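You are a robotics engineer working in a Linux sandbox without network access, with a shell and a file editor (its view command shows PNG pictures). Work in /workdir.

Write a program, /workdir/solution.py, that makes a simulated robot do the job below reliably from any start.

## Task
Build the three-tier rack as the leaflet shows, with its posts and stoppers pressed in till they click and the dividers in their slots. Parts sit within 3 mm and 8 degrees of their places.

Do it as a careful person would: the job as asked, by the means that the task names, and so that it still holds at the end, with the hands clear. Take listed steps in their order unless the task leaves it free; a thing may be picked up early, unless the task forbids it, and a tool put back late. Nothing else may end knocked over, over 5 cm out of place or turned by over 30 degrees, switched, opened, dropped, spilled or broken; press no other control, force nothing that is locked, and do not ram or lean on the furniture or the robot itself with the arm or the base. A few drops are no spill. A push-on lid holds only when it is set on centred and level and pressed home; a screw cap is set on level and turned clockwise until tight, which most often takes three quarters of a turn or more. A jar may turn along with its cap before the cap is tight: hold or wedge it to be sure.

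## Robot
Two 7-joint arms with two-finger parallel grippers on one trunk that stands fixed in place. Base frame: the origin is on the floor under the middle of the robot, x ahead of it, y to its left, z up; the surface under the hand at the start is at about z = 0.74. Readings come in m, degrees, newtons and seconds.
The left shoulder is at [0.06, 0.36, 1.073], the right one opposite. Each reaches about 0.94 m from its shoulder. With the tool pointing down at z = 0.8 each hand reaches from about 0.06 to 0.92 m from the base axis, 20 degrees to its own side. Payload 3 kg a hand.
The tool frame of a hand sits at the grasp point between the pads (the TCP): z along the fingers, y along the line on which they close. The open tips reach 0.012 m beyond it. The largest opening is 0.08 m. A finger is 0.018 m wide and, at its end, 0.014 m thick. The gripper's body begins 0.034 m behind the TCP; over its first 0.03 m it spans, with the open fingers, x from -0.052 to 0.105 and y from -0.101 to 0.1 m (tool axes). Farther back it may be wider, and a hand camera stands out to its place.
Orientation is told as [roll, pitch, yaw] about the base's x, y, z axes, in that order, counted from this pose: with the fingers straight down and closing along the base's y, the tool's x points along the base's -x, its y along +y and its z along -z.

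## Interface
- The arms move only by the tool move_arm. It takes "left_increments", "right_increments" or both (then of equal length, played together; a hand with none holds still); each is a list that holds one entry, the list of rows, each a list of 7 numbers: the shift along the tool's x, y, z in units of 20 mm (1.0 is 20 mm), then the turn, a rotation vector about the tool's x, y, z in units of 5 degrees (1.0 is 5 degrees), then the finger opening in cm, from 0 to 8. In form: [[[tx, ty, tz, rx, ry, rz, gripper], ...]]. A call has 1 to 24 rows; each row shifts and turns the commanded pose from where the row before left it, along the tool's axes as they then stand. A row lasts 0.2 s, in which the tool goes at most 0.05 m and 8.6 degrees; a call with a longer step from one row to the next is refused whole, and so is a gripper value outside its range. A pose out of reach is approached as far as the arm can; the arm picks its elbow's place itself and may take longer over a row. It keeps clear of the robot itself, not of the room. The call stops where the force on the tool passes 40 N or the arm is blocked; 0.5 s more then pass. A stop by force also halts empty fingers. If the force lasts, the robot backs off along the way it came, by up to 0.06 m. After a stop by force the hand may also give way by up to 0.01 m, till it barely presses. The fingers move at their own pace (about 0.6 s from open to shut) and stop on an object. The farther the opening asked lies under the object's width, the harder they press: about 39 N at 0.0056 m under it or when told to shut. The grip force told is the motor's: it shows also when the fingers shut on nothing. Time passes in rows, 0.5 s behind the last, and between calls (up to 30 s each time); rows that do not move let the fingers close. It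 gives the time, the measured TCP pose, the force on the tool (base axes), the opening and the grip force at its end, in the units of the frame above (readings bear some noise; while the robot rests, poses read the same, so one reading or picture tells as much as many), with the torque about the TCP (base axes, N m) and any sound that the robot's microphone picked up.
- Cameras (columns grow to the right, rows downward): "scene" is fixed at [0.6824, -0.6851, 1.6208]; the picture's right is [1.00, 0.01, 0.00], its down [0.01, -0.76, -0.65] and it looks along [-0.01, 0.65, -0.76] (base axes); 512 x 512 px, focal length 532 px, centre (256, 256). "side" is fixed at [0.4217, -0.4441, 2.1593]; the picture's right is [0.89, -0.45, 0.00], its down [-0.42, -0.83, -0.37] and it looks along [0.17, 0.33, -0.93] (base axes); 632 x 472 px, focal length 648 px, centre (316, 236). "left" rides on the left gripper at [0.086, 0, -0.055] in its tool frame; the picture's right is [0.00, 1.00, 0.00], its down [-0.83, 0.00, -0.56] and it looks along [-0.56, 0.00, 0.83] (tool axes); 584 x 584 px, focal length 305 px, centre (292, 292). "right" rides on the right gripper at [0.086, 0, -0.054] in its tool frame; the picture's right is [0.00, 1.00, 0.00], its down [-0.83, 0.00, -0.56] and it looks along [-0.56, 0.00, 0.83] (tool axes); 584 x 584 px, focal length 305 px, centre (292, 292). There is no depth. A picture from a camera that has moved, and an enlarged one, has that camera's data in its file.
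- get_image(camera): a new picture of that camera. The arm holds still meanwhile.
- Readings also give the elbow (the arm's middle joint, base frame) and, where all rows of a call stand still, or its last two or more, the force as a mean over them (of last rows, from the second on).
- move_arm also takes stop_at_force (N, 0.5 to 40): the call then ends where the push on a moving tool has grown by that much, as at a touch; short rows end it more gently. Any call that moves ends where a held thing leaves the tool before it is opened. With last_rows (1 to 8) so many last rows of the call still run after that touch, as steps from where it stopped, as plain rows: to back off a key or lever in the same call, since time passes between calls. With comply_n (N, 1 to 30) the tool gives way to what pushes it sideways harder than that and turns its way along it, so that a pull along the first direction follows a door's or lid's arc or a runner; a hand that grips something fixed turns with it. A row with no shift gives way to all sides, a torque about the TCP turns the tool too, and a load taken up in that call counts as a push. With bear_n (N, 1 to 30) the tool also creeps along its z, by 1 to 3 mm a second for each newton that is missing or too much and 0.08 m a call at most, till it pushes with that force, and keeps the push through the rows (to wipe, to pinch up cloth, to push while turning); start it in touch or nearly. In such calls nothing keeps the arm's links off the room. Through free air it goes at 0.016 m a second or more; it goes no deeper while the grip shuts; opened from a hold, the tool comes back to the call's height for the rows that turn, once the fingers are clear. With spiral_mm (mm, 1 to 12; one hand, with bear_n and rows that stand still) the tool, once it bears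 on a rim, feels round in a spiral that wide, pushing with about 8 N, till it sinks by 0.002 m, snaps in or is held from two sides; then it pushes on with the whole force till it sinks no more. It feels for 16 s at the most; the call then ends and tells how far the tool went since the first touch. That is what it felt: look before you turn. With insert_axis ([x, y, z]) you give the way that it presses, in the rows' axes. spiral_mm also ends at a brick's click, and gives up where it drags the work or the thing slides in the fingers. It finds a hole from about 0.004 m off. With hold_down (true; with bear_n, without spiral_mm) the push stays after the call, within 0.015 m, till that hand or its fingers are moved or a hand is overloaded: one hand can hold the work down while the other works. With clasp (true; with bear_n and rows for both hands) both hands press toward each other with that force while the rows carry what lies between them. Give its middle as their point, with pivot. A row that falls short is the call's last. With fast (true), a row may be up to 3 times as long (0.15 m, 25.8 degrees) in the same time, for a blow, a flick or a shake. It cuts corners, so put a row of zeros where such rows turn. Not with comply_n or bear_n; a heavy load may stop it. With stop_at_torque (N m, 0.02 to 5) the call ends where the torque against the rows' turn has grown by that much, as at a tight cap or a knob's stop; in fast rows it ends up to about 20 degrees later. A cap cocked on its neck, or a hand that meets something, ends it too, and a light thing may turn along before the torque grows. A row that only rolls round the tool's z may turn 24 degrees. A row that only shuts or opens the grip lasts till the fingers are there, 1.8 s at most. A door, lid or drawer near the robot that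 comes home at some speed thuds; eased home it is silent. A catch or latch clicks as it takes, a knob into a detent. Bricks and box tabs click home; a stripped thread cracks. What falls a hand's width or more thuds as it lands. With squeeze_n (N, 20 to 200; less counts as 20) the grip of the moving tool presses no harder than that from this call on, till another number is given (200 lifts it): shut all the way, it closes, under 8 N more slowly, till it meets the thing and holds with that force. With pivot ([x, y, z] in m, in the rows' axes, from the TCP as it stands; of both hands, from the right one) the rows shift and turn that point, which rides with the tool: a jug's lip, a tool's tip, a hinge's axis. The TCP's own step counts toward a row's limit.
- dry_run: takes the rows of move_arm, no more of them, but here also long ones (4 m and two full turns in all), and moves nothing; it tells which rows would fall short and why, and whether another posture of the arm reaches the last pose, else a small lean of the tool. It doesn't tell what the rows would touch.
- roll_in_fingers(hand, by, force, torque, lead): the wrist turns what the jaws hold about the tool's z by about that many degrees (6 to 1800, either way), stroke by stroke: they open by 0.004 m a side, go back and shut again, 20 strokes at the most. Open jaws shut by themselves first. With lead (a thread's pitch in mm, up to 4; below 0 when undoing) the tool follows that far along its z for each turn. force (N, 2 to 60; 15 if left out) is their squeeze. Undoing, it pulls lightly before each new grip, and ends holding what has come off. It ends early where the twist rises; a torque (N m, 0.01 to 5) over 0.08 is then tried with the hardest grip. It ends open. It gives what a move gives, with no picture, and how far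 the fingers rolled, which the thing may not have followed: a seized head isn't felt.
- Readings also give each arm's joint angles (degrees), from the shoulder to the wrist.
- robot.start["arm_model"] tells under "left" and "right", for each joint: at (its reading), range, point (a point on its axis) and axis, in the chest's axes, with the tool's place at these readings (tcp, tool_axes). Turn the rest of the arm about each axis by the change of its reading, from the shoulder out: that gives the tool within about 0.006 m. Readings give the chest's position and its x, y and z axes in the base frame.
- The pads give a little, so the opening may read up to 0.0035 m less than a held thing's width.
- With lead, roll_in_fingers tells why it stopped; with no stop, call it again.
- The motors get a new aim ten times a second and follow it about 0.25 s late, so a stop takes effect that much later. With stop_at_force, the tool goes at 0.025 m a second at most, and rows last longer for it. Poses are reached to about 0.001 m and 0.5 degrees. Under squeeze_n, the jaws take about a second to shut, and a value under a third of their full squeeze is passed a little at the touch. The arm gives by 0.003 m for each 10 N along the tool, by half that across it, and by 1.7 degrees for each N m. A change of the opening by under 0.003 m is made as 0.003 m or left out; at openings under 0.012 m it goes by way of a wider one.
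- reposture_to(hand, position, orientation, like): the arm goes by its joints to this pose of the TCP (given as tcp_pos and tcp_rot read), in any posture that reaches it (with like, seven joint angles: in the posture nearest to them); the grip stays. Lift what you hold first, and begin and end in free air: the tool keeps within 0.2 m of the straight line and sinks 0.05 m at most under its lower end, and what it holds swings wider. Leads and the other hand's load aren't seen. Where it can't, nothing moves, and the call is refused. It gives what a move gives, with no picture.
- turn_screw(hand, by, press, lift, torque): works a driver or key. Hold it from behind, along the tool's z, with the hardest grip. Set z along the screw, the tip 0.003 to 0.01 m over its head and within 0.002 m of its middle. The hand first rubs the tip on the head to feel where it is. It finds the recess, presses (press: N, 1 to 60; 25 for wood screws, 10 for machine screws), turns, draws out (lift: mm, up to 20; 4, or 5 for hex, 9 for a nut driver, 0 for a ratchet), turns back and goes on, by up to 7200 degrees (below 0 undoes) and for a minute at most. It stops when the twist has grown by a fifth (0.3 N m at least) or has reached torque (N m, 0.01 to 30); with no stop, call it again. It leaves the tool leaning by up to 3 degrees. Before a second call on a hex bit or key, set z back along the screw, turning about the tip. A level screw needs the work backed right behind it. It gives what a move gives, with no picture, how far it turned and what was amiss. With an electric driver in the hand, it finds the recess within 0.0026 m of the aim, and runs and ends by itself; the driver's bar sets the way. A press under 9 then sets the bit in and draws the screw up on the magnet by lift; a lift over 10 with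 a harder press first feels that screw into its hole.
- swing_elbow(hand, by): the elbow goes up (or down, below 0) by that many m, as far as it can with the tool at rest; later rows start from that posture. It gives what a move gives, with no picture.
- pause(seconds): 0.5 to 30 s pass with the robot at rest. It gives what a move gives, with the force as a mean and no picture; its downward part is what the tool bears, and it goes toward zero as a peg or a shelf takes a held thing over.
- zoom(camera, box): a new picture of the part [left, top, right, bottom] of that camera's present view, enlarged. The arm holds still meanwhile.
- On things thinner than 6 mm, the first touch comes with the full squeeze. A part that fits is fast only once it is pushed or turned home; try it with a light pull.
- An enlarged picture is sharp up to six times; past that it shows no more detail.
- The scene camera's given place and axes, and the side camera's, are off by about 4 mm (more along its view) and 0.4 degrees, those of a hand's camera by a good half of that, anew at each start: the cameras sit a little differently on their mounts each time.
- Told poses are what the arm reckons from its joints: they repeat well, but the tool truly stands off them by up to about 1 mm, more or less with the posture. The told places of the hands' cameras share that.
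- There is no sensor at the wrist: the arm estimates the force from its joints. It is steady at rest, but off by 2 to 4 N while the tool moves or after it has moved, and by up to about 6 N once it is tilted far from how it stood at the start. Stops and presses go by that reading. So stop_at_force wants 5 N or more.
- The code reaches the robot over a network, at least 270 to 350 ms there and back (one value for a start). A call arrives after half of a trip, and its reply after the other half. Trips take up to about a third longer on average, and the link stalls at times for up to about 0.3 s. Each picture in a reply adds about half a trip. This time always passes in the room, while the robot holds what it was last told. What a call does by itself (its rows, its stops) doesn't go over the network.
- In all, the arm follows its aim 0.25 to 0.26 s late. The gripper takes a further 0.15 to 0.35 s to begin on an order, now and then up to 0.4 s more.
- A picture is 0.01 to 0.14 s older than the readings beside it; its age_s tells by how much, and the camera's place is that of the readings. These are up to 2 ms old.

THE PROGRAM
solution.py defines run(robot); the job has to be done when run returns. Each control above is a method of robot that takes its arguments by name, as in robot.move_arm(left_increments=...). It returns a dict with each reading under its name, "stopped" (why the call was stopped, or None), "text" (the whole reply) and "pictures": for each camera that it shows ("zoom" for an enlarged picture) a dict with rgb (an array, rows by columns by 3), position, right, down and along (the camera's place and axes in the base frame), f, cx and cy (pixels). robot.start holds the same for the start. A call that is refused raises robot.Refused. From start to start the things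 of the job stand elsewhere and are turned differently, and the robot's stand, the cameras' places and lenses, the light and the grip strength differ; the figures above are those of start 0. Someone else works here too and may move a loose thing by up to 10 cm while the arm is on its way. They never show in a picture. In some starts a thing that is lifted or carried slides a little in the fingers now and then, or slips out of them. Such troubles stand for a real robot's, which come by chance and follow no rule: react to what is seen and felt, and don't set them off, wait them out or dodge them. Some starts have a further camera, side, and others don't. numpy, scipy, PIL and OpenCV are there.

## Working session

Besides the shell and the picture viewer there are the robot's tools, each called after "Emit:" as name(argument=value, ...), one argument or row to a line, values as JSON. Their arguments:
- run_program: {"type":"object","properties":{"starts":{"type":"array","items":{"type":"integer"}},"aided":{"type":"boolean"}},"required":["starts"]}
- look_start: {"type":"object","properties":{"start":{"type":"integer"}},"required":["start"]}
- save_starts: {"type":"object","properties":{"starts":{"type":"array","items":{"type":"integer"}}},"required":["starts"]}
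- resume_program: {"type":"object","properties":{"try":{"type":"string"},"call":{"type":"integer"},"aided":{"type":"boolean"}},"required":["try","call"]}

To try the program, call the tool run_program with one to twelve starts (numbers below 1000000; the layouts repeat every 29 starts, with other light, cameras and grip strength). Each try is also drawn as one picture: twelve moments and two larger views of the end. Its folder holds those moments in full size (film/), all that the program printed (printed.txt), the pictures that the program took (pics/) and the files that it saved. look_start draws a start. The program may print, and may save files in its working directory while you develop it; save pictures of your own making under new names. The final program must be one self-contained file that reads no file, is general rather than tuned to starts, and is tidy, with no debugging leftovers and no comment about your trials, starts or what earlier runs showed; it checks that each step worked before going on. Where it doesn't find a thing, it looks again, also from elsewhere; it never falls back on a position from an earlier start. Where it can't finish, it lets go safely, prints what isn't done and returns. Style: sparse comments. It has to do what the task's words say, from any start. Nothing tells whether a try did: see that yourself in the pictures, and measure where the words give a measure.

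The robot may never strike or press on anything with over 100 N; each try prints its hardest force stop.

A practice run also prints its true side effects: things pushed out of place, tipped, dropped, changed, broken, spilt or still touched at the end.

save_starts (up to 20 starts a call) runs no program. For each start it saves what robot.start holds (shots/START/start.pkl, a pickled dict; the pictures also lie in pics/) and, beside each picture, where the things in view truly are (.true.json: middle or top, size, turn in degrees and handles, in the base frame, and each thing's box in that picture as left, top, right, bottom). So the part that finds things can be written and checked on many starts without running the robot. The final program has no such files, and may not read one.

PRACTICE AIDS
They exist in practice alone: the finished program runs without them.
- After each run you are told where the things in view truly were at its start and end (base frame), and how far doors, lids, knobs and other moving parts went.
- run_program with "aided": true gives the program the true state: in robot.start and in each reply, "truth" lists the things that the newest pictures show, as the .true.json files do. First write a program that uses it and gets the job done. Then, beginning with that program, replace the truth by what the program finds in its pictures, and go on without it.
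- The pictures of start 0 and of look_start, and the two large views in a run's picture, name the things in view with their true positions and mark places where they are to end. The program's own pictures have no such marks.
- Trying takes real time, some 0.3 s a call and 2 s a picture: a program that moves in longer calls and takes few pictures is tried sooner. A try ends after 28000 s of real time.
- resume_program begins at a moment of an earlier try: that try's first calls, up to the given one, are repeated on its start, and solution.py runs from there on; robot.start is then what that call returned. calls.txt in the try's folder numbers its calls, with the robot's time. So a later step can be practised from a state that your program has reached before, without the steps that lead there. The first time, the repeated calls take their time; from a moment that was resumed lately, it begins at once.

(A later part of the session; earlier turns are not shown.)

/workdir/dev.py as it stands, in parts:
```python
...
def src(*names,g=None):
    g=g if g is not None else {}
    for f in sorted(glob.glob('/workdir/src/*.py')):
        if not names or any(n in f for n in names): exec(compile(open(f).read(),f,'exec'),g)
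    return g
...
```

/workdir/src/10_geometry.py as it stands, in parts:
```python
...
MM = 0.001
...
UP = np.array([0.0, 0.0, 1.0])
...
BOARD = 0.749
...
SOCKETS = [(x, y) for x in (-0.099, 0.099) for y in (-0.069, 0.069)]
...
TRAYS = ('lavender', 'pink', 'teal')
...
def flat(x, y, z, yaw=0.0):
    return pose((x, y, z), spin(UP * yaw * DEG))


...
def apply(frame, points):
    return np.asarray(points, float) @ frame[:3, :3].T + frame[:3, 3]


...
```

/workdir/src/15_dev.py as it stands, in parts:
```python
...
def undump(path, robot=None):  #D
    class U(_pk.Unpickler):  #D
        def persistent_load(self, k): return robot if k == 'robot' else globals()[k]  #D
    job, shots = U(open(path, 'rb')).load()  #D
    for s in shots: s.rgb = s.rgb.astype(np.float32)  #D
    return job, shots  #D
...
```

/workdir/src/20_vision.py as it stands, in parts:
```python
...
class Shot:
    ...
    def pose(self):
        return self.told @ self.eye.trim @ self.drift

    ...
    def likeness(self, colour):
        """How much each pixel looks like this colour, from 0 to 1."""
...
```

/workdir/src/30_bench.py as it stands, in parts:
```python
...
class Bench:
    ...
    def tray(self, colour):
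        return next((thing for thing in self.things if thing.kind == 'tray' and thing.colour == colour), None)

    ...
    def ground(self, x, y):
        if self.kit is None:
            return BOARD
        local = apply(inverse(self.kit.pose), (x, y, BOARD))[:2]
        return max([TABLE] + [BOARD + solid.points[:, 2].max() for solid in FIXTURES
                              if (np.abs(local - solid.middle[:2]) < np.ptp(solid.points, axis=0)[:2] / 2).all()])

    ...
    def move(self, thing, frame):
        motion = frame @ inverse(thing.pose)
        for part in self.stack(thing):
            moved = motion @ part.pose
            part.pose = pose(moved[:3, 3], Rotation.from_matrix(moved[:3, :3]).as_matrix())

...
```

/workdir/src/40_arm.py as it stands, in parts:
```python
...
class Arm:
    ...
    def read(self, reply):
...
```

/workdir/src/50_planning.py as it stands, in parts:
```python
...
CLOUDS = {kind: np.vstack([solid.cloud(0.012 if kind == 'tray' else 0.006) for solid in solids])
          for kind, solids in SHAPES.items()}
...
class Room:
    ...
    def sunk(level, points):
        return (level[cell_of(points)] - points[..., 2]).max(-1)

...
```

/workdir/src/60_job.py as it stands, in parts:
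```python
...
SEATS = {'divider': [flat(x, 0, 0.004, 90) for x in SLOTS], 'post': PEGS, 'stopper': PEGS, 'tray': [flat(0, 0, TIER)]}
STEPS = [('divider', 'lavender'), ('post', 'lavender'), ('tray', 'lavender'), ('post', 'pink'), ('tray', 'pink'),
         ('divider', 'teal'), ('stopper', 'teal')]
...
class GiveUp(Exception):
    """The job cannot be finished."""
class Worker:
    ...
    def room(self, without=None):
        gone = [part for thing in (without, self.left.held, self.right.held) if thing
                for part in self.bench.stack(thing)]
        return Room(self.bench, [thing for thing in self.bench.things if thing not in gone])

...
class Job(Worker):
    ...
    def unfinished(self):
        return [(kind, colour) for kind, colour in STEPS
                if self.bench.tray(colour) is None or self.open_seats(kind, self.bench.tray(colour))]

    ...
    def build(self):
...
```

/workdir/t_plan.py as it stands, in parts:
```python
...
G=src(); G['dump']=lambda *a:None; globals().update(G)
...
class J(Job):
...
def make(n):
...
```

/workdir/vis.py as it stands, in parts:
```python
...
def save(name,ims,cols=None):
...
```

```bash
cd /workdir && cat t_plan.py; echo -----; cat t_move.py; nproc; grep -n -E 'stopped' runs/055_start283/log.txt | grep -v 'changed by as much' | cut -c1-330; grep -v picture runs/055_start283/log.txt | grep -B14 -A4 'clicked False' | cut -c1-215
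```

```text
# planning only: teleports things
import sys,time,pickle,os
from dev import *
os.makedirs(f'/tmp/w{os.getpid()}',exist_ok=True); os.chdir(f'/tmp/w{os.getpid()}')
G=src(); G['dump']=lambda *a:None; globals().update(G)
class Rb:
    def __init__(s,n): s.start=pickle.load(open(f'/workdir/shots/{n}/start.pkl','rb'))
B=pickle.load(open('/workdir/benches.pkl','rb'))
class J(Job):
    def pick(s,p):
        a=p.arm; s.m=(f'[{s.bench.margin(p.thing)*1000:.0f},{abs(wrap(p.pick[3]-heading(p.thing.pose[:3,2]),180)):.0f},{(p.pick[2]-p.thing.middle[2])*1000:.0f}]' if p.thing.kind=='stopper' and p.ways is seizes else ''); a.stance=p.pick; a.tool=frames(p.pick)[0]; s.p=p
        t=p.thing
        if t.kind in RADIUS and (t.upright or abs(wrap(p.pick[3]-heading(t.pose[:3,2]),180))<50): t.pose=squared(t,p.pick[3])
        a.origin=t.pose; a.take(t,p.opening); a.width=0.004; return a
    def lay(s,a,goals): s.put(a,goals,None)
    def place(s,a,goals,tier): s.put(a,goals,tier)
    def put(s,a,goals,tier):
        p=s.p; stn,goal=s.aim(a,goals); a.held=None
        if p.thing.kind=='stopper' or not tier or p.cost>(8 if p.thing.kind=='post' else 3.5): s.out.append(f"{p.thing.kind[0]}{'' if tier else '*'}{p.arm.side[0].upper()}{p.cost:.1f}({p.pick[5]:.0f},{stn[5]:.0f}){s.m}{'' if tier or not s.m else '>'+str(np.rint(apply(inverse(s.bench.kit.pose)@goal,UP*.0225)*1000).astype(int).tolist()).replace(' ','')}")
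        else: s.out.append('.')
        s.bench.move(p.thing,goal); p.thing.tray=tier; p.thing.laid=True
    def survey(s): pass
    def review(s): pass
    def drag(s,a,t,press,shift): s.out.append('DRAG'); s.bench.move(t,pose(shift)@t.pose)
    def travel(s,*a): pass
    def search(s,*a): pass
    def recover(s,*a): raise GiveUp('trouble')
def make(n):
    seed,n=n,n%29
    j=J(Rb(n)); b=j.bench; j.out=[]
    if n in B:
        th,kit,leaf,b.bare=B[n]; b.things=[Thing(*t) for t in th]; b.find_kit()
    else:
        b.things=true_things(G,n); b.find_kit(); leaf=b.kit.pose@flat(.345,0,-.009)
        loc=(FLOOR-b.kit.pose[:2,3])@b.kit.pose[:2,:2]; b.bare=(loc[...,0]>-.08)&(abs(loc[...,1])<.42)
        for t in truth(n):
            if 'stopper' in t['name'] and t['tilt']>45: b.things.append(lying('stopper',np.array(t['centre']),t['yaw']))
        for h in STOPPER_HOLES[:b.missing('stopper')]: b.things.append(Thing('stopper','white',b.kit.pose@flat(*h,HOLDER-PEG-BOARD)))
    if seed>=29:
        r=np.random.default_rng(seed); pool=[inverse(k)@t[2] for th,k,_,_ in B.values() for t in th if t[0]=='stopper']
        b.things=[t for t in b.things if t.kind!='stopper']
        b.leaflet=Thing('tray','white',leaf); b.leaflet.solids=[LEAFLET]
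        while b.missing('stopper'):
            t=Thing('stopper','white',b.kit.pose@pool[r.integers(len(pool))]); top=cv2.dilate(b.heights(b.things),disc(.004))
            if not t.upright:
                m=t.middle+r.normal(0,.006,3); m[2]=b.ground(*m[:2])+.0112; t=lying('stopper',m,r.uniform(0,360))
                if (top[cell_of(apply(t.pose,CLOUDS['stopper']))]>m[2]-.010).any() or min(np.linalg.norm(m-a.shoulder) for a in j.arms)>.935: continue
            if all(np.linalg.norm(o.middle-t.middle)>.04 for o in b.loose('stopper')): b.things.append(t)
    b.leaflet=Thing('tray','white',leaf); b.leaflet.solids=[LEAFLET]
    return j
if __name__=='__main__' or True:
  for n in map(int,sys.argv[1:]) if sys.argv[1:] else range(29):
    j=make(n); t0=time.time()
    try: j.build()
    except GiveUp as e: j.out.append('FAIL')
    print(n,f'{time.time()-t0:.0f}s',*j.out,flush=True)
-----
# kinematic rehearsal: min-norm arm, no vision
import sys
_a=sys.argv[1:]; sys.argv[1:]=[]
exec(open('/workdir/t_plan.py').read().split("if __name__")[0].replace("def make(n):","def make(n,J=J,Rb=Rb):"))
G['note_picture']=lambda *a:None
class Fake:
    class Refused(Exception): pass
    def __init__(s,n):
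        s.start=pickle.load(open(f'/workdir/shots/{n}/start.pkl','rb')); s.k={d:Arm(s,d) for d in('left','right')}
        s.q={d:a.joints.copy() for d,a in s.k.items()}; s.w={d:.08 for d in s.k}; s.t=0; s.calls=s.reps=0; s.size=.018; s.worst=np.zeros(5); s.job=None; s.close=(1,)
    def tool(s,d): return s.k[d].chest@s.k[d].linkage(s.q[d])[0]
    def reply(s,text=''):
        r={'t':s.t,'text':text,'stopped':None}
        for d in s.k:
            T=s.tool(d); r.update({d+'_tcp_pos':T[:3,3],d+'_tcp_rot':Rotation.from_matrix(T[:3,:3]@DOWN).as_euler('xyz',degrees=True),d+'_joint angles':s.q[d],d+'_force':[0,0,0],d+'_grip_width':s.w[d]})
        return r
    def links(s,d):
        a=s.k[d]; frame,P=a.chest,[]
        for angle,point,axis in zip(s.q[d]-a.model['at'],a.model['point'],a.model['axis']):
            P.append(apply(frame,point)); turn=spin(unit(axis)*angle*DEG); frame=frame@pose(point-turn@point,turn)
        return np.array(P)
    def move_arm(s,left_increments=None,right_increments=None,**o):
        d='left' if left_increments else 'right'; rows=(left_increments or right_increments)[0]; a=s.k[d]; T=s.tool(d); lo,hi=a.model['range'].T
        assert len(rows)<=24
        top=cv2.dilate(s.job.bench.heights([t for t in s.job.bench.things if t is not s.job.left.held and t is not s.job.right.held]),disc(.002)) if len(rows)>3 else None
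        if top is not None: I=np.argwhere(top[::2,::2]>.8)*2; O=np.column_stack([FLOOR[I[:,0],I[:,1]],top[I[:,0],I[:,1]]])
        for r in rows:
            assert np.linalg.norm(r[:3])*.02<=.0501 and np.linalg.norm(r[3:6])*5<=8.6,r
            T=T@pose(np.array(r[:3])*.02,spin(np.array(r[3:6])*5*DEG)); g=inverse(a.chest)@T
            q=a.solved(s.q[d],g)
            if (q<lo).any() or (q>hi).any(): q=np.clip(a.solved(np.clip(q,lo,hi),g,(q>lo)&(q<hi)),lo,hi)
            s.q[d]=q; s.worst=np.maximum(s.worst,[abs(q[2]),abs(q[4]),-q[5]+100,q[3],abs(q[6]+45)])
            if abs(q[2])>58 or abs(q[4])>115 or q[5]<4 or abs(q[6]+45)>162: G['note']('ODD',d,st(stance_of(T,0.)),np.rint(q))
            if top is not None and len(O):
                P=s.links(d); pts=P[4]+np.linspace(0,1,8)[:,None]*(P[3]-P[4])
                D=np.linalg.norm(np.concatenate([pts[:,None,:2]-O[:,:2],np.maximum(pts[:,None,2:]-O[:,2:],0)],-1),axis=2)
                s.close=min(s.close,(round(D.min(),3),round(s.t),d,int(D.min(1).argmin())))
        s.w[d]=max(rows[-1][6]/100,s.size if rows[-1][6]==0 else 0); s.t+=.2*len(rows)+.9; s.calls+=1
        return s.reply('click' if o.get('stop_at_force')==16 else '')
    def reposture_to(s,hand,position,orientation,like):
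        a=s.k[hand]; g=inverse(a.chest)@pose(position,Rotation.from_euler('xyz',orientation,degrees=True).as_matrix()@DOWN); q=np.array(like)
        for _ in range(8): q=a.solved(q,g)
        s.q[hand]=q; s.t+=1.7; s.reps+=1; return s.reply()
Arm.shot=lambda *a:None
class K(Job):
    def pick(s,p): s.left.robot.size={'divider':.004,'tray':.003,'post':.018,'stopper':.022}[p.thing.kind]; return Job.pick(s,p)
    def confirm(s,*a): pass
    def survey(s): pass
    def inspect(s,*a): pass
    def seated(s,*a): return True
    def search(s,*a): pass
    def watch(s,*a):
        w=Job.watch(s,*a); s.out+=[] if w else ['nowatch']; return w
for n in map(int,_a):
    j=make(n,K,Fake); j.bench.bare=j.bench.bare.astype(np.uint8); G["DROPS"]={}; G["dump"]=lambda *a:None; r=j.left.robot; r.job=j; t0=time.time(); G['_LOG']['file']=open(f'/tmp/move{n}.txt','w')
    try:
        for t in j.bench.loose('stopper')[:2]+j.bench.loose('post')[:1]: j.look_round(*t.middle[:2])
        j.build(); j.withdraw()
    except GiveUp as e: j.out.append('FAIL')
    r.worst[2]=100-r.worst[2]
    print(n,f'{time.time()-t0:.0f}s sim {r.t:.0f} calls {r.calls} rep {r.reps} q3,q5,q6,q4,q7',np.rint(r.worst),'close',r.close,*j.out,flush=True)
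2
631:      t1002 r (0.8137 -0.0505 1.0141 150.2 -0.1 44.3) err [0.5, 0.3, 25.4] [0.1, 0.1, 0.2] F [-2.6, 1.0, 2.5] w 0.0207 q [26, 43, 2, 73, -52, 50, -93] {'stop_at_force': 35} stopped in row 6 (right hand): the force on the tool passed its limit at 42 N (the readings are from after the stops so far: 1, the hardest at 42 N
      t974 r (0.8101 -0.0487 1.0478 149.7 0.2 56.6) err [0.0, 0.8, -0.5] [-0.0, 0.2, -0.2] F [0.7, -2.3, -2.3] w 0.0207 q [45, 42, -23, 77, -50, 44, -87]   
      t976 r (0.8104 -0.0493 1.0488 149.5 0.2 56.7) err [0.3, -0.1, 0.7] [-0.2, 0.1, 0.0] F [1.5, 0.8, -2.8] w 0.0207 q [32, 40, -4, 76, -64, 51, -83] elbow  
   watch 304 cost 4.83 (0.6303 0.2645 1.1950 -60.0 0.0 -36.0)
      t979 l (0.6300 0.2649 1.1952 -59.8 0.1 -36.0) err [-0.3, 0.4, 0.2] [0.2, 0.1, -0.0] F [-2.6, 0.1, 1.2] w 0.0799 q [4, -8, -2, 117, 37, 56, -75]   
   inspect [('white stopper', 54, 1.0), ('teal tray', 221, 0.97)] held [-0.7, -0.1, -3.9, 1.1, 15.6, 1.2] tier [0.2, -0.8, 0.0, 0.0, -0.0, -0.4] drift [0.1, 0.7, 0.8, 0.2, -0.1, 0.2] [-0.4, 0.5, 1.1, -0.1, 0.0, -0.2
      t982 r (0.8141 -0.0518 1.0453 149.5 1.7 41.0) err [-0.0, -0.3, -0.5] [0.1, 0.0, -0.1] F [0.4, 1.1, -2.9] w 0.0207 q [25, 43, 4, 68, -47, 57, -100]   
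   inspect [('white stopper', 59, 0.97), ('teal tray', 297, 0.82)] held [-0.9, -0.1, -1.1, -1.2, -1.9, -1.2] tier [0.6, 1.6, 0.0, -0.0, -0.0, 0.6] drift [-0.5, 2.1, 1.2, 0.0, -0.1, -0.2] [0.4, 0.6, 2.5, 0.0, -0.2, -
      t985 r (0.8126 -0.0513 1.0310 149.9 0.0 42.8) err [-0.1, -0.2, 0.4] [0.0, 0.1, -0.2] F [1.5, 1.1, -0.7] w 0.0207 q [26, 42, 3, 72, -50, 52, -96]   
      t988 r (0.8132 -0.0515 1.0144 149.9 -0.1 43.3) err [0.5, -0.4, 7.8] [0.0, -0.0, 0.3] F [0.9, 2.3, -1.5] w 0.0207 q [26, 43, 2, 72, -51, 51, -94] {'stop_at_force': 7} stopped in row 10 (right hand): the force o
   down to 2.8 mm, aside [0.6, -0.5]
      t991 r (0.8131 -0.0514 1.0144 149.9 -0.1 43.3) err [-0.1, 0.1, 13.6] [0.0, 0.0, 0.0] F [0.2, 1.7, -0.6] w 0.0207 q [26, 43, 2, 72, -51, 51, -94] {'stop_at_force': 16} stopped in row 12 (right hand): the force 
      t996 r (0.8132 -0.0512 1.0144 149.9 -0.1 43.5) err [0.1, 0.2, 18.4] [0.1, -0.1, 0.2] F [0.2, 1.0, 1.4] w 0.0207 q [26, 43, 2, 72, -51, 51, -94] {'stop_at_force': 24} stopped in row 16 (right hand): the force o
      t1000 r (0.8132 -0.0508 1.0137 150.0 -0.1 44.1) err [0.0, 0.4, 21.3] [0.1, 0.0, 0.6] F [0.1, -2.6, 30.8] w 0.0211 q [26, 43, 2, 72, -52, 50, -93] {'stop_at_force': 30}  
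      t1002 r (0.8137 -0.0505 1.0141 150.2 -0.1 44.3) err [0.5, 0.3, 25.4] [0.1, 0.1, 0.2] F [-2.6, 1.0, 2.5] w 0.0207 q [26, 43, 2, 73, -52, 50, -93] {'stop_at_force': 35} stopped in row 6 (right hand): the force o
   pressed to 2.5 mm, clicked False
TROUBLE the white stopper does not click 
      t1004 r (0.8140 -0.0512 1.0442 150.0 -0.1 44.2) err [0.3, -0.7, -1.7] [-0.1, -0.1, -0.1] F [0.2, 0.4, -3.3] w 0.0207 q [26, 41, 3, 71, -51, 53, -95]   stops so far: 1, the hardest at 42 N
STEP stopper teal [ 0.8135 -0.2493  0.9844]
   aim (0.8127 -0.2487 1.0116 119.9 -0.1 43.0) 0.7
```

```bash
cd /workdir && for f in runs/0[345]*/log.txt; do awk -v f=$f '/^STEP/{s=$2" "$3} /rack moved/{g=$0; gsub(/[][,]/," ",g); split(g,a," "); if (a[3]*a[3]+a[4]*a[4]>400) print f, s, $0}' $f; done | cut -c1-140 | head -30; grep -h 'is not where it was' runs/0[45]*/printed.txt | sort | uniq -c; ls -d runs/0[45]* | wc -l
cat > t_shift.py <<'E'
# planning only, with the rack or a loose tray moved once
import sys
_a=sys.argv[1:]; sys.argv[1:]=[]
exec(open('/workdir/t_plan.py').read().split("if __name__")[0].replace("def make(n):","def make(n,J=J,Rb=Rb):").replace("p.thing.laid=True","p.thing.laid.append(p.thing.middle)"))
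class K(J):
    def look_over(s): pass
    def lose(s,t): pass
    def slide(s,arm,grip,opening,*sh): s.out.append('SLIDE'); b=s.bench.tray(TRAYS[0]); s.bench.move(b,pose(sh[-1])@b.pose)
    def recover(s,afresh):
        s.out.append('T')
        if afresh: raise GiveUp('trouble')
    def fill(s,kind,colour):
        s.k+=1
        if s.k==s.when:
            b=s.bench; t=b.tray(s.what); room=s.room(t)
            for _ in range(200):
                d=s.r.uniform(.06,.1)*flat(0,0,0,s.r.uniform(0,360))[:3,0]; F=pose(d)@t.pose@flat(0,0,0,s.r.uniform(-10,10))
                o=apply(F,CLOUDS['tray'])*(1,1,0)+UP*BOARD
                if room.sunk(room.snug,o)<MM and all(b.ground(*apply(F,(x,y,0))[:2])==BOARD for x,y in SOCKETS):
                    b.move(t,F); s.out.append(f'<{s.what}{np.rint(d[:2]*100).astype(int).tolist()}->{F[:2,3].round(2).tolist()}>'); break
        return J.fill(s,kind,colour)
import builtins; G['print']=lambda *a:None
for n in map(int,_a):
    j=make(n%29,K); j.r=np.random.default_rng(n); j.k=0; j.when=int(j.r.integers(2,16)); j.what='lavender'; t0=time.time()
    if n>=500: j.what=['pink','teal'][n%2]; j.when=7 if n%2==0 else 12
    j.bench.bare=j.bench.bare.astype(np.uint8)
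    try: j.build()
    except GiveUp as e: j.out.append(f'FAIL {j.unfinished()[0]}')
    print(n,f'{time.time()-t0:.0f}s',*[o if o[0] in '<FSTD.' else o.split('(')[0] for o in j.out],flush=True)
E
(OMP_NUM_THREADS=1 timeout 280 python3 t_shift.py $(seq 0 2 57) > /tmp/sa.txt 2>&1 &  OMP_NUM_THREADS=1 timeout 280 python3 t_shift.py $(seq 1 2 57) > /tmp/sb.txt 2>&1; wait); sort -n /tmp/sa.txt /tmp/sb.txt | sed 's/ \././g' | cut -c1-170
```

```text
runs/031_start161/log.txt divider lavender    rack moved [8.7, -49.1, -0.0, 0.0, -0.0, -0.6]
runs/037_start177/log.txt post pink    rack moved [-88.1, 10.1, 0.1, -0.0, 0.1, 0.0]
runs/037_start177/log.txt post pink    rack moved [18.4, -9.9, -0.0, -0.0, -0.0, -3.9]
runs/040_start199/log.txt divider lavender    rack moved [66.5, 11.2, 0.0, 0.0, -0.0, -0.3]
runs/045_start220/log.txt stopper teal    rack moved [27.8, -5.9, 0.0, -0.1, -0.0, -6.8]
runs/055_start289/log.txt divider lavender    rack moved [74.4, -7.2, 0.0, -0.0, -0.0, 4.4]
      1 The rack is not finished, as the teal tray is not where it was. Still missing: a stopper on the teal tray.
      1 The rack is not finished, as the yellow divider is not where it was. Still missing: a divider on the teal tray, a stopper on the teal tray.
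      3 Trying again, as the lavender tray is not where it was.
      3 Trying again, as the pink tray is not where it was.
      8 Trying again, as the teal tray is not where it was.
     11 Trying again, as the white stopper is not where it was.
      2 Trying again, as the yellow divider is not where it was.
114
                ~~~~~~~~~~~~~~~~^^
                ~~~~~~~~~~~~~~~~^^
           ~~~~~~^^^^^^^^^^^^^^^
           ~~~~~~^^^^^^^^^^^^^^^
         ~~~~~~~^^
         ~~~~~~~^^
    note('site', round(self.effort(base.pose), 2), list(stuck.values()), round(best[0], 2), best[1][:2, 3])  #D
    note('site', round(self.effort(base.pose), 2), list(stuck.values()), round(best[0], 2), best[1][:2, 3])  #D
    print(*words, file=_LOG['file'], flush=True)  #D
    print(*words, file=_LOG['file'], flush=True)  #D
    return J.fill(s,kind,colour)
    return J.fill(s,kind,colour)
    return step(*arguments)
    return step(*arguments)
    self.persist(self.fill, *self.unfinished()[0])
    self.persist(self.fill, *self.unfinished()[0])
    self.set_base()
    self.set_base()
    self.site = self.choose_site()
    self.site = self.choose_site()
    try: j.build()
    try: j.build()
    ~~~~^^^^^^^^^^^^^^^^^^^^^^^^^^^^^^^^^^^^^^^^^^^^^^^^^^^^^^^^^^^^^^^^^^^^^^^^^^^^^^^^^^^^^^^^^^^^^^^^^^^
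    ~~~~^^^^^^^^^^^^^^^^^^^^^^^^^^^^^^^^^^^^^^^^^^^^^^^^^^^^^^^^^^^^^^^^^^^^^^^^^^^^^^^^^^^^^^^^^^^^^^^^^^^
    ~~~~~^^^^^^^^^^^^^^^^^^^^^^^^^^^^^^^^^^^^^^^
    ~~~~~^^^^^^^^^^^^^^^^^^^^^^^^^^^^^^^^^^^^^^^
    ~~~~~~~~~~~~^^^^^^^^^^^^^^^^^^^^^^^^^^^^^^^^^^
    ~~~~~~~~~~~~^^^^^^^^^^^^^^^^^^^^^^^^^^^^^^^^^^
    ~~~~~~~~~~~~~^^
    ~~~~~~~~~~~~~^^
  File "/workdir/src/15_dev.py", line 6, in note
  File "/workdir/src/15_dev.py", line 6, in note
  File "/workdir/src/60_job.py", line 553, in choose_site
  File "/workdir/src/60_job.py", line 553, in choose_site
  File "/workdir/src/60_job.py", line 762, in set_base
  File "/workdir/src/60_job.py", line 762, in set_base
  File "/workdir/src/60_job.py", line 823, in fill
  File "/workdir/src/60_job.py", line 823, in fill
  File "/workdir/src/60_job.py", line 877, in persist
  File "/workdir/src/60_job.py", line 877, in persist
  File "/workdir/src/60_job.py", line 904, in build
  File "/workdir/src/60_job.py", line 904, in build
  File "/workdir/t_shift.py", line 21, in fill
  File "/workdir/t_shift.py", line 21, in fill
  File "/workdir/t_shift.py", line 27, in <module>
  File "/workdir/t_shift.py", line 27, in <module>
Traceback (most recent call last):
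Traceback (most recent call last):
TypeError: <lambda>() got an unexpected keyword argument 'file'
TypeError: <lambda>() got an unexpected keyword argument 'file'
```

```bash
cd /workdir && sed -i "s/G\['print'\]=lambda \*a:None/G['print']=lambda *a,**k:None/" t_shift.py
(OMP_NUM_THREADS=1 timeout 200 python3 t_shift.py $(seq 0 2 57) > /tmp/sa.txt 2>&1 &  OMP_NUM_THREADS=1 timeout 200 python3 t_shift.py $(seq 1 2 57) > /tmp/sb.txt 2>&1; wait); sort -n /tmp/sa.txt /tmp/sb.txt | sed 's/ \././g' | cut -c1-170; cat t_254.py
```

```text
0 82s s*L9.7............ <lavender[-1, -6]->[0.76, -0.05]>.. sL2.2 s*R13.4 sR2.0 s*L11.2 sL2.5 SLIDE s*R8.4 sR2.5
1 42s s*R8.3 t*R0.6....... <lavender[6, 8]->[0.87, 0.05]> pL14.2 pR16.1 pL14.6 SLIDE T T T FAIL ('post', 'pink')
2 60s s*L8.6 s*R6.3 s*L8.7 t*L1.3............ <lavender[7, 0]->[0.82, 0.02]>.. sL2.6 sL2.8 s*L7.5 sL2.7 SLIDE sR3.1
3 89s............ <lavender[2, -7]->[0.78, -0.19]>.. s*L6.4 sL2.4 s*L9.1 sR2.1 s*L12.0 sR2.4 SLIDE s*R9.5 sR3.6
5 62s s*L9.5 s*R9.3 s*R6.4.......... <lavender[1, 9]->[0.74, 0.01]>.... sR1.7 sL1.7 sR2.8 SLIDE s*L5.5 sL2.1
from dev import *
import os
G=src(); globals().update(G)
job,_=undump('/workdir/runs/050_start254/trouble0112.pkl'); bench=job.bench
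os.chdir('/tmp'); open('log.txt','w')
g=max(bench.loose('stopper'),key=lambda s:s.middle[0]); room=job.room()
print(g.middle,lean(g.pose),heading(g.pose[:3,2]),'leaflet',bench.leaflet.pose[:3,3],heading(bench.leaflet.pose[:3,0]), apply(inverse(bench.leaflet.pose),g.middle))
for arm in job.arms:
    P,O,C=(np.array(v) for v in zip(*seizes(g))); P=arm.unwound(P); S=arm.strain(P,0.05)
    ok=np.isfinite(S)
    T=room.sunk(room.firm,carried(P,finger_cloud(O,1))); B=room.sunk(room.snug,carried(P,BODY)); fa=room.sunk(room.broad,arm.forearm(P))<-0.07
    print(arm.side,len(P),ok.sum(),(ok&(T<SLACK)).sum(),(ok&(B<SLACK)).sum(),(ok&fa).sum())
    for k in np.argsort(np.maximum(T,B)+(~ok))[:6]: print('   ',st(P[k]),round(S[k],1),round(C[k],1),mm([T[k],B[k]]),fa[k])
base=bench.tray('lavender')
print('toil',job.toil(g),'without base',job.toil(g,job.room(base)))
job.drag=lambda *a: print('DRAG',a[0].side,st(a[2]),mm(a[3]))
print(job.work_free(g))
print(open('log.txt').read()[:1500])
```

```bash
cd /workdir && for d in runs/0[2345]*; do if [ -f $d/printed.txt ] && ! grep -q 'rack is built' $d/printed.txt; then sp=$(grep -c SPOIL $d/log.txt 2>/dev/null); echo "$d spoil=$sp $(grep -E 'slipped|slid' $d/printed.txt | tail -1 | cut -c18-50) | $(grep 'found white\|found yellow' $d/log.txt 2>/dev/null| tail -1 | cut -c1-70) | $(tail -1 $d/printed.txt | cut -c27-75)"; fi; done; ls -d runs/0[2345]* | wc -l
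```

```text
runs/021_start95 spoil=0  |    found white stopper [ 0.6577 -0.148   1.0082] lean 1 | t arm falls short.
runs/024_start101 spoil=3 the white stopper slipped out. |    found white stopper [0.9662 0.2145 0.7441] lean 78 | as no stopper can be brought to its place. Still 
runs/024_start102 spoil=3 the white stopper slipped out. |    found white stopper [ 0.6027 -0.0775  0.7768] lean 90 | as a stopper is not to be found. Still missing: a
runs/024_start103 spoil=3 the white stopper slipped out. |    found white stopper [ 0.6124 -0.2071  0.7597] lean 89 | as no stopper can be brought to its place. Still 
runs/024_start104 spoil=2 the white stopper slipped out. |    found white stopper [0.7271 0.1152 0.7586] lean 2 | as no stopper can be brought to its place. Still 
runs/024_start105 spoil=2 the white stopper slipped out. |    found white stopper [ 1.0163 -0.1982  0.7499] lean 79 | as a stopper is not to be found. Still missing: a
runs/024_start106 spoil=3 the white post slipped out. |    found white post [0.6725 0.2268 0.8363] lean 5 | as the pink tray is not where it was. Still missi
runs/025_start106 spoil=  |  | 
runs/026_start106 spoil=0  |    found white post [ 0.6328 -0.0093  0.9253] lean 1 | as a stopper is not to be found. Still missing: a
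runs/028_start132 spoil=0  |    found white stopper [ 0.9281 -0.1334  0.7501] lean 92 | as no stopper can be brought to its place. Still 
runs/028_start134 spoil=0  |  | as a stopper is not to be found. Still missing: a
runs/028_start135 spoil=0  |  | as a stopper is not to be found. Still missing: a
runs/028_start140 spoil=0  |    found white stopper [0.9943 0.0874 0.7473] lean 97 | as no stopper can be brought to its place. Still 
runs/029_start140 spoil=  |  | 
runs/030_start140 spoil=  |  | 
runs/031_start168 spoil=0  |    found white stopper [0.6563 0.0347 0.7596] lean 90 | as no stopper can be brought to its place. Still 
runs/032_start156 spoil=2 the white stopper slipped out. |    found white stopper [ 0.7018 -0.1847  0.7637] lean 85 | as no stopper can be brought to its place. Still 
runs/033_start177 spoil= the yellow divider slipped out. |  | as no stopper can be brought to its place. Still 
runs/037_start177 spoil=0 the white post slipped out. |    found white stopper [ 0.6257 -0.2851  0.7603] lean 86 | as a tray has gone out of sight. Still missing: a
runs/037_start178 spoil=0 the white post slipped out. |    found white post [ 0.7569 -0.0634  0.7618] lean 90 | as no post can be brought to its place. Still mis
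runs/040_start193 spoil=0 the white stopper slipped out. |    found white stopper [ 0.7718 -0.3021  0.7609] lean 71 | as a stopper is not to be found. Still missing: a
runs/041_start223 spoil=0 the white stopper slipped out. |    found white stopper [0.7959 0.0169 0.7555] lean 179 | as no stopper can be brought to its place. Still 
runs/042_start223 spoil=0 the white stopper slipped out. |    found white stopper [0.8494 0.1396 0.7601] lean 179 | as no stopper can be brought to its place. Still 
runs/043_start223 spoil=0  |    found white stopper [0.8375 0.1763 0.7603] lean 89 | as the teal tray is not where it was. Still missi
runs/045_start224 spoil=0 the white stopper slipped out. |    found white stopper [ 0.8104 -0.1908  0.7594] lean 90 | as no stopper can be brought to its place. Still 
runs/046_start230 spoil= the yellow divider slipped out. |  | as the yellow divider is not where it was. Still 
runs/048_start238 spoil=2 the yellow divider slipped out. |    found yellow divider [ 0.692  -0.1651  0.7509] lean 90 | as no divider can be brought to its place. Still 
runs/048_start241 spoil=0  |  | as the posts and dividers are not to be seen. Sti
runs/049_start253 spoil= the white post slipped out. |  | as no post can be brought to its place. Still mis
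runs/049_start254 spoil=  |  | as the white stopper does not lie as it seemed. S
runs/050_start254 spoil=0  |  | as the white stopper does not lie as it seemed. S
runs/052_start251 spoil=  |  | 0], [0.0, 1.0, 0.0], [0.0, 0.0, 1.0]]
runs/055_start284 spoil=0 the white post slipped out. |    found white post [ 0.6845 -0.0413  0.771 ] lean 106 | as no post can be brought to its place. Not compl
runs/055_start289 spoil=0 the white post has slid down to i |  | as no divider can be brought to its place. Not co
194
```

```bash
cd /workdir && grep -v picture runs/055_start284/log.txt | grep -B8 -A45 'slipped out' | grep -v '^      t.*elbow' | cut -c1-190 | head -70; ls runs/055_start284 | grep -E 'search|trouble'
```

```text
      t300 r (0.5898 0.1494 0.8625 30.0 -0.1 -12.2) err [-0.1, 0.2, 0.4] [-0.0, -0.1, -0.1] F [0.8, 0.3, 0.9] w 0.0317 q [49, 42, -6, 92, 1, 34, 14]   
      t301 r (0.5900 0.1480 0.8624 30.0 -0.1 -12.2) err [0.1, -0.3, 0.2] [-0.0, -0.1, -0.2] F [0.3, 0.7, -0.2] w 0.0317 q [49, 42, -6, 92, 1, 34, 14]   
      t302 r (0.5901 0.1480 0.8521 30.0 0.1 -11.5) err [0.2, -0.3, -1.1] [0.0, 0.1, 0.5] F [1.3, 0.8, -0.7] w 0.0317 q [49, 43, -6, 91, 2, 34, 14]   
      t304 r (0.5898 0.1480 0.8196 30.0 0.3 -11.9) err [-0.1, -0.3, -0.6] [-0.0, 0.3, 0.1] F [0.7, 0.7, -2.0] w 0.0317 q [50, 47, -6, 91, 4, 31, 13] {'stop_at_force': 10}  
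      t306 r (0.5897 0.1481 0.8199 30.0 0.3 -11.9) err [-0.2, -0.1, -0.1] [-0.0, 0.2, 0.1] F [0.8, 0.6, -1.7] w 0.0179 q [50, 47, -6, 91, 4, 31, 13]   
      t307 r (0.5896 0.1481 0.8499 30.0 0.3 -11.9) err [-0.2, -0.1, -0.0] [-0.0, 0.1, 0.0] F [-1.0, 0.6, -1.7] w 0.0165 q [50, 43, -7, 92, 3, 34, 13]   
   aim (0.8138 -0.1493 0.8439 30.0 -0.0 -12.0) 0.1
      t310 r (0.7295 -0.0382 0.8825 30.0 -0.0 -12.1) err [-84.3, 111.1, 4.6] [0.0, 0.0, -0.1] F [0.7, 1.0, -0.7] w 0.0 q [30, 41, -5, 90, 6, 37, -8]  stopped in row 10 (right hand): the held
TROUBLE the white post slipped out 
      t312 r (0.7294 -0.0380 0.8823 30.1 0.0 -12.1) err [-0.1, 0.2, -0.2] [0.1, 0.0, -0.0] F [0.6, 1.0, -0.7] w 0.0319 q [30, 41, -5, 90, 6, 37, -8]   
      t313 r (0.7293 -0.0382 0.9220 30.1 0.0 -12.1) err [-0.2, -0.1, -0.4] [0.1, 0.0, -0.0] F [0.5, 1.2, -0.7] w 0.0319 q [30, 38, -5, 90, 6, 41, -8]   
search [ 0.7298 -0.038 ] {'tray': 0, 'post': 1, 'divider': 0, 'stopper': 0}
      t316 r (0.6645 -0.0374 0.9399 -0.2 -0.2 -15.0) err [0.4, 0.4, -0.1] [-0.2, -0.2, -0.0] F [-0.1, 1.2, -0.9] w 0.08 q [45, 27, -17, 106, 0, 35, 31]   
      t322 r (0.7297 -0.0547 0.9484 90.0 0.2 -0.1) err [0.2, -0.9, 0.2] [0.0, 0.2, -0.1] F [-0.3, 0.3, -1.3] w 0.08 q [11, 42, 19, 76, -14, 64, -58]   
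      t328 r (0.6622 -0.0268 0.9403 170.1 -0.1 24.9) err [-0.4, -0.3, 0.3] [0.1, -0.1, -0.1] F [1.5, 0.6, -0.3] w 0.08 q [26, 26, 5, 108, -36, 31, -112]   
   rack moved [-0.1, 0.0, -0.0, 0.0, -0.0, -0.0]
   confirm white stopper 0.88 moved [-0.2, -0.2, 0.2] lean 72 turn 0.1
   confirm white stopper 0.92 moved [-0.1, -0.2, 0.2] lean 87 turn 0.3
   stray post 1415 [ 0.7231 -0.0235  0.7807] [140.0, 168.0, 88.0] 0.16 [ 0.7336 -0.0297  0.7688] lean 21
   stray post 868 [0.8685 0.2463 0.824 ] [76.0, 92.0, 40.0] 0.20 [0.8669 0.2424 0.8248] lean 73
   stray post 93 [0.7125 0.0463 0.7832] [124.0, 20.0, 44.0] 0.23 [0.7202 0.0347 0.7846] lean 90
   stray post 28 [ 0.6674 -0.1501  0.7727] [24.0, 20.0, 44.0] 0.18 [ 0.678  -0.1541  0.7571] lean 11
   stray post 27 [0.8119 0.0551 0.7813] [20.0, 24.0, 40.0] 0.04 [0.8174 0.0519 0.7775] lean 1
search [0.7202 0.0347] {'tray': 0, 'post': 1, 'divider': 0, 'stopper': 0}
      t337 r (0.6073 -0.5044 1.0896 20.2 -0.0 1.5) err [-0.2, 0.2, 0.0] [-0.3, 0.0, -0.1] F [1.4, 1.6, 0.6] w 0.08 q [-3, 3, -12, 112, 0, 66, -35]   
      t339 r (0.5995 -0.5705 1.1102 -0.1 -0.1 -0.1) err [-0.5, -0.5, 0.2] [-0.1, -0.1, -0.1] F [0.2, 1.4, -1.3] w 0.08 q [-6, 4, -15, 108, 1, 68, -22]   
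      t345 l (0.6541 0.0339 0.9391 -0.1 0.1 -14.7) err [-1.7, 0.3, -0.9] [-0.1, 0.1, 0.3] F [-0.6, -1.5, 1.2] w 0.08 q [16, 26, 14, 107, -23, 37, 46]   
      t352 l (0.7184 0.0494 0.9476 -90.1 -0.1 0.0) err [-0.7, -0.1, 0.6] [-0.1, -0.1, 0.0] F [-1.3, -0.8, -0.7] w 0.08 q [11, 41, 19, 79, -14, 62, -58]   
      t358 l (0.6522 0.0241 0.9403 -170.0 0.0 24.7) err [-0.3, 0.1, 0.3] [0.0, 0.0, -0.3] F [-0.5, -2.4, 1.2] w 0.08 q [27, 25, 5, 110, -36, 31, -111]   
   rack moved [0.0, 0.0, 0.0, 0.0, -0.0, 0.0]
   confirm white post 0.94 moved [0.3, 0.1, -0.0] lean 0 turn -0.0
   confirm white stopper 0.91 moved [0.6, 0.4, 0.3] lean 72 turn -0.0
   stray post 7607 [0.8913 0.3366 0.8038] [128.0, 220.0, 96.0] 0.29 [0.9096 0.3927 0.7519] lean 101
   stray post 1833 [ 0.7251 -0.0131  0.7767] [164.0, 196.0, 76.0] 0.06 [ 0.745  -0.0285  0.7724] lean 8
   stray post 444 [ 0.8704 -0.3254  0.8268] [92.0, 124.0, 40.0] 0.15 [ 0.872  -0.3629  0.811 ] lean 92
   stray post 124 [ 0.7923 -0.2695  0.8266] [72.0, 88.0, 28.0] 0.26 [ 0.7871 -0.2775  0.8248] lean 72
   stray post 108 [ 0.8568 -0.2661  0.7907] [36.0, 160.0, 32.0] 0.36 [ 0.8473 -0.2734  0.7821] lean 90
search [0.65   0.1999] {'tray': 0, 'post': 1, 'divider': 0, 'stopper': 0}
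      t367 l (0.5937 0.1779 1.0161 -20.1 0.2 -5.7) err [0.1, 0.0, 0.9] [0.3, 0.2, -0.3] F [0.3, -2.0, 0.1] w 0.08 q [22, 4, -3, 124, 0, 46, -1]   
      t369 l (0.5853 0.1990 1.0264 0.1 0.0 -15.2) err [-0.3, 0.2, 1.0] [0.1, 0.0, -0.2] F [-1.9, -2.5, 1.2] w 0.08 q [21, -3, -4, 133, -8, 35, 24]   
      t374 l (0.6490 0.2138 1.0354 -89.9 -0.1 0.1) err [0.2, -0.9, -0.5] [0.1, -0.1, 0.1] F [-1.6, -1.6, 0.1] w 0.08 q [15, 12, -1, 108, 0, 60, -76]   
      t378 l (0.5823 0.1890 1.0238 -170.0 0.1 24.9) err [0.0, -0.2, -0.1] [-0.0, 0.1, -0.1] F [-0.6, -0.8, 1.1] w 0.08 q [15, -4, 4, 138, -26, 26, -130]   
   confirm pink tray 0.90 moved [-0.2, -0.1, 0.3] lean 0 turn -0.0
   confirm white post 0.88 moved [0.3, -0.0, -0.3] lean 0 turn -0.0
   confirm white post 0.89 moved [0.1, 0.0, -0.1] lean 0 turn 0.0
   confirm white post 0.83 moved [-0.2, -0.2, 0.1] lean 0 turn 0.0
   confirm white post 0.89 moved [0.3, -0.0, -0.1] lean 0 turn 0.0
   confirm white post 0.89 moved [0.1, -0.1, -0.2] lean 0 turn -0.0
   confirm white post 0.90 moved [0.0, -0.1, -0.3] lean 0 turn -0.0
search014_1.pkl
search015_2.pkl
search016_3.pkl
search017_4.pkl
search018_5.pkl
search019_6.pkl
search020_7.pkl
search022_1.pkl
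search023_2.pkl
search024_3.pkl
search025_4.pkl
search026_5.pkl
search027_6.pkl
search028_7.pkl
search041_1.pkl
search042_2.pkl
search043_3.pkl
search044_4.pkl
search045_5.pkl
search046_6.pkl
search047_7.pkl
search054_1.pkl
trouble0310.pkl
trouble1230.pkl
trouble1338.pkl
trouble1382.pkl
v015_search.jpg
v016_search.jpg
v017_search.jpg
v018_search.jpg
v019_search.jpg
v020_search.jpg
v021_search.jpg
v023_search.jpg
v024_search.jpg
v025_search.jpg
v026_search.jpg
v027_search.jpg
v028_search.jpg
v029_search.jpg
v042_search.jpg
v043_search.jpg
v044_search.jpg
v045_search.jpg
v046_search.jpg
v047_search.jpg
v048_search.jpg
v055_search.jpg
```

```bash
cd /workdir && grep -E '^search|found|STEP' runs/055_start284/log.txt | cut -c1-100 | head -60; cat > t_284.py <<'E'
from dev import *
import os
G=src(); globals().update(G)
rows=[]
for f in ('search014_1','search015_2'):
    job,shots=undump(f'/workdir/runs/055_start284/{f}.pkl')
    rows.append(np.hstack([s.rgb for s in shots]))
    if f.endswith('1'): rows.append(np.hstack([255*np.dstack([s.likeness('white'),s.likeness('white'),s.likeness('lavender')]) for s in shots]))
    print([s.wood for s in shots])
Image.fromarray(np.vstack(rows).astype(np.uint8)).save('/tmp/a.png')
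E
python3 t_284.py
```

```text
STEP divider lavender [ 0.7447 -0.0813  0.7534]
STEP divider lavender [ 0.7448 -0.019   0.7533]
STEP post lavender [ 0.814  -0.1493  0.7752]
search [ 0.7298 -0.038 ] {'tray': 0, 'post': 1, 'divider': 0, 'stopper': 0}
search [0.7202 0.0347] {'tray': 0, 'post': 1, 'divider': 0, 'stopper': 0}
search [0.65   0.1999] {'tray': 0, 'post': 1, 'divider': 0, 'stopper': 0}
search [ 0.8599 -0.328 ] {'tray': 0, 'post': 1, 'divider': 0, 'stopper': 0}
search [ 0.6494 -0.3001] {'tray': 0, 'post': 1, 'divider': 0, 'stopper': 0}
search [ 0.9792 -0.2626] {'tray': 0, 'post': 1, 'divider': 0, 'stopper': 0}
search [0.83   0.1997] {'tray': 0, 'post': 1, 'divider': 0, 'stopper': 0}
search [0.65   0.1999] {'tray': 0, 'post': 1, 'divider': 0, 'stopper': 0}
search [ 0.7324 -0.0645] {'tray': 0, 'post': 1, 'divider': 0, 'stopper': 0}
search [ 0.6494 -0.3001] {'tray': 0, 'post': 1, 'divider': 0, 'stopper': 0}
search [0.977  0.2338] {'tray': 0, 'post': 1, 'divider': 0, 'stopper': 0}
search [0.83   0.1997] {'tray': 0, 'post': 1, 'divider': 0, 'stopper': 0}
search [ 0.7084 -0.0021] {'tray': 0, 'post': 1, 'divider': 0, 'stopper': 0}
search [ 0.8294 -0.3003] {'tray': 0, 'post': 1, 'divider': 0, 'stopper': 0}
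STEP post lavender [ 0.8138 -0.1496  0.7751]
STEP post lavender [0.8136 0.0491 0.7751]
STEP post lavender [ 0.6764 -0.1492  0.7751]
STEP post lavender [0.6774 0.0491 0.7751]
STEP tray lavender [ 0.7454 -0.0506  0.8541]
search [0.65   0.1999] {'tray': 0, 'post': 1, 'divider': 0, 'stopper': 0}
search [0.6756 0.0502] {'tray': 0, 'post': 1, 'divider': 0, 'stopper': 0}
search [ 0.6494 -0.3001] {'tray': 0, 'post': 1, 'divider': 0, 'stopper': 0}
search [ 0.6909 -0.0602] {'tray': 0, 'post': 1, 'divider': 0, 'stopper': 0}
search [0.83   0.1997] {'tray': 0, 'post': 1, 'divider': 0, 'stopper': 0}
search [ 0.789  -0.5693] {'tray': 0, 'post': 1, 'divider': 0, 'stopper': 0}
search [ 0.8294 -0.3003] {'tray': 0, 'post': 1, 'divider': 0, 'stopper': 0}
STEP post pink [ 0.8139 -0.1506  0.8801]
STEP post pink [0.8155 0.048  0.8801]
STEP post pink [ 0.6764 -0.1487  0.8801]
search [ 0.5697 -0.05  ] {'tray': 0, 'post': 1, 'divider': 0, 'stopper': 0}
   found white post [ 0.6845 -0.0413  0.771 ] lean 106
STEP post pink [0.6784 0.0488 0.8801]
STEP post pink [0.6784 0.0488 0.8801]
STEP post pink [0.6784 0.0488 0.8801]
STEP post pink [0.6771 0.0482 0.8801]
STEP post pink [0.6771 0.0482 0.8801]
STEP post pink [0.6771 0.0482 0.8801]
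STEP post pink [0.6771 0.0481 0.8801]
STEP post pink [0.6771 0.0481 0.8801]
STEP post pink [0.6771 0.0481 0.8801]
[array([ 0.2348, -0.3133, 84.6448]), array([ 0.2253, -0.3157, 83.7885]), array([ 0.2273, -0.3164, 87.6207])]
[array([ 0.1402, -0.2595, 83.9596]), array([ 0.1366, -0.2596, 89.5575]), array([ 0.1374, -0.2608, 84.3009])]
```

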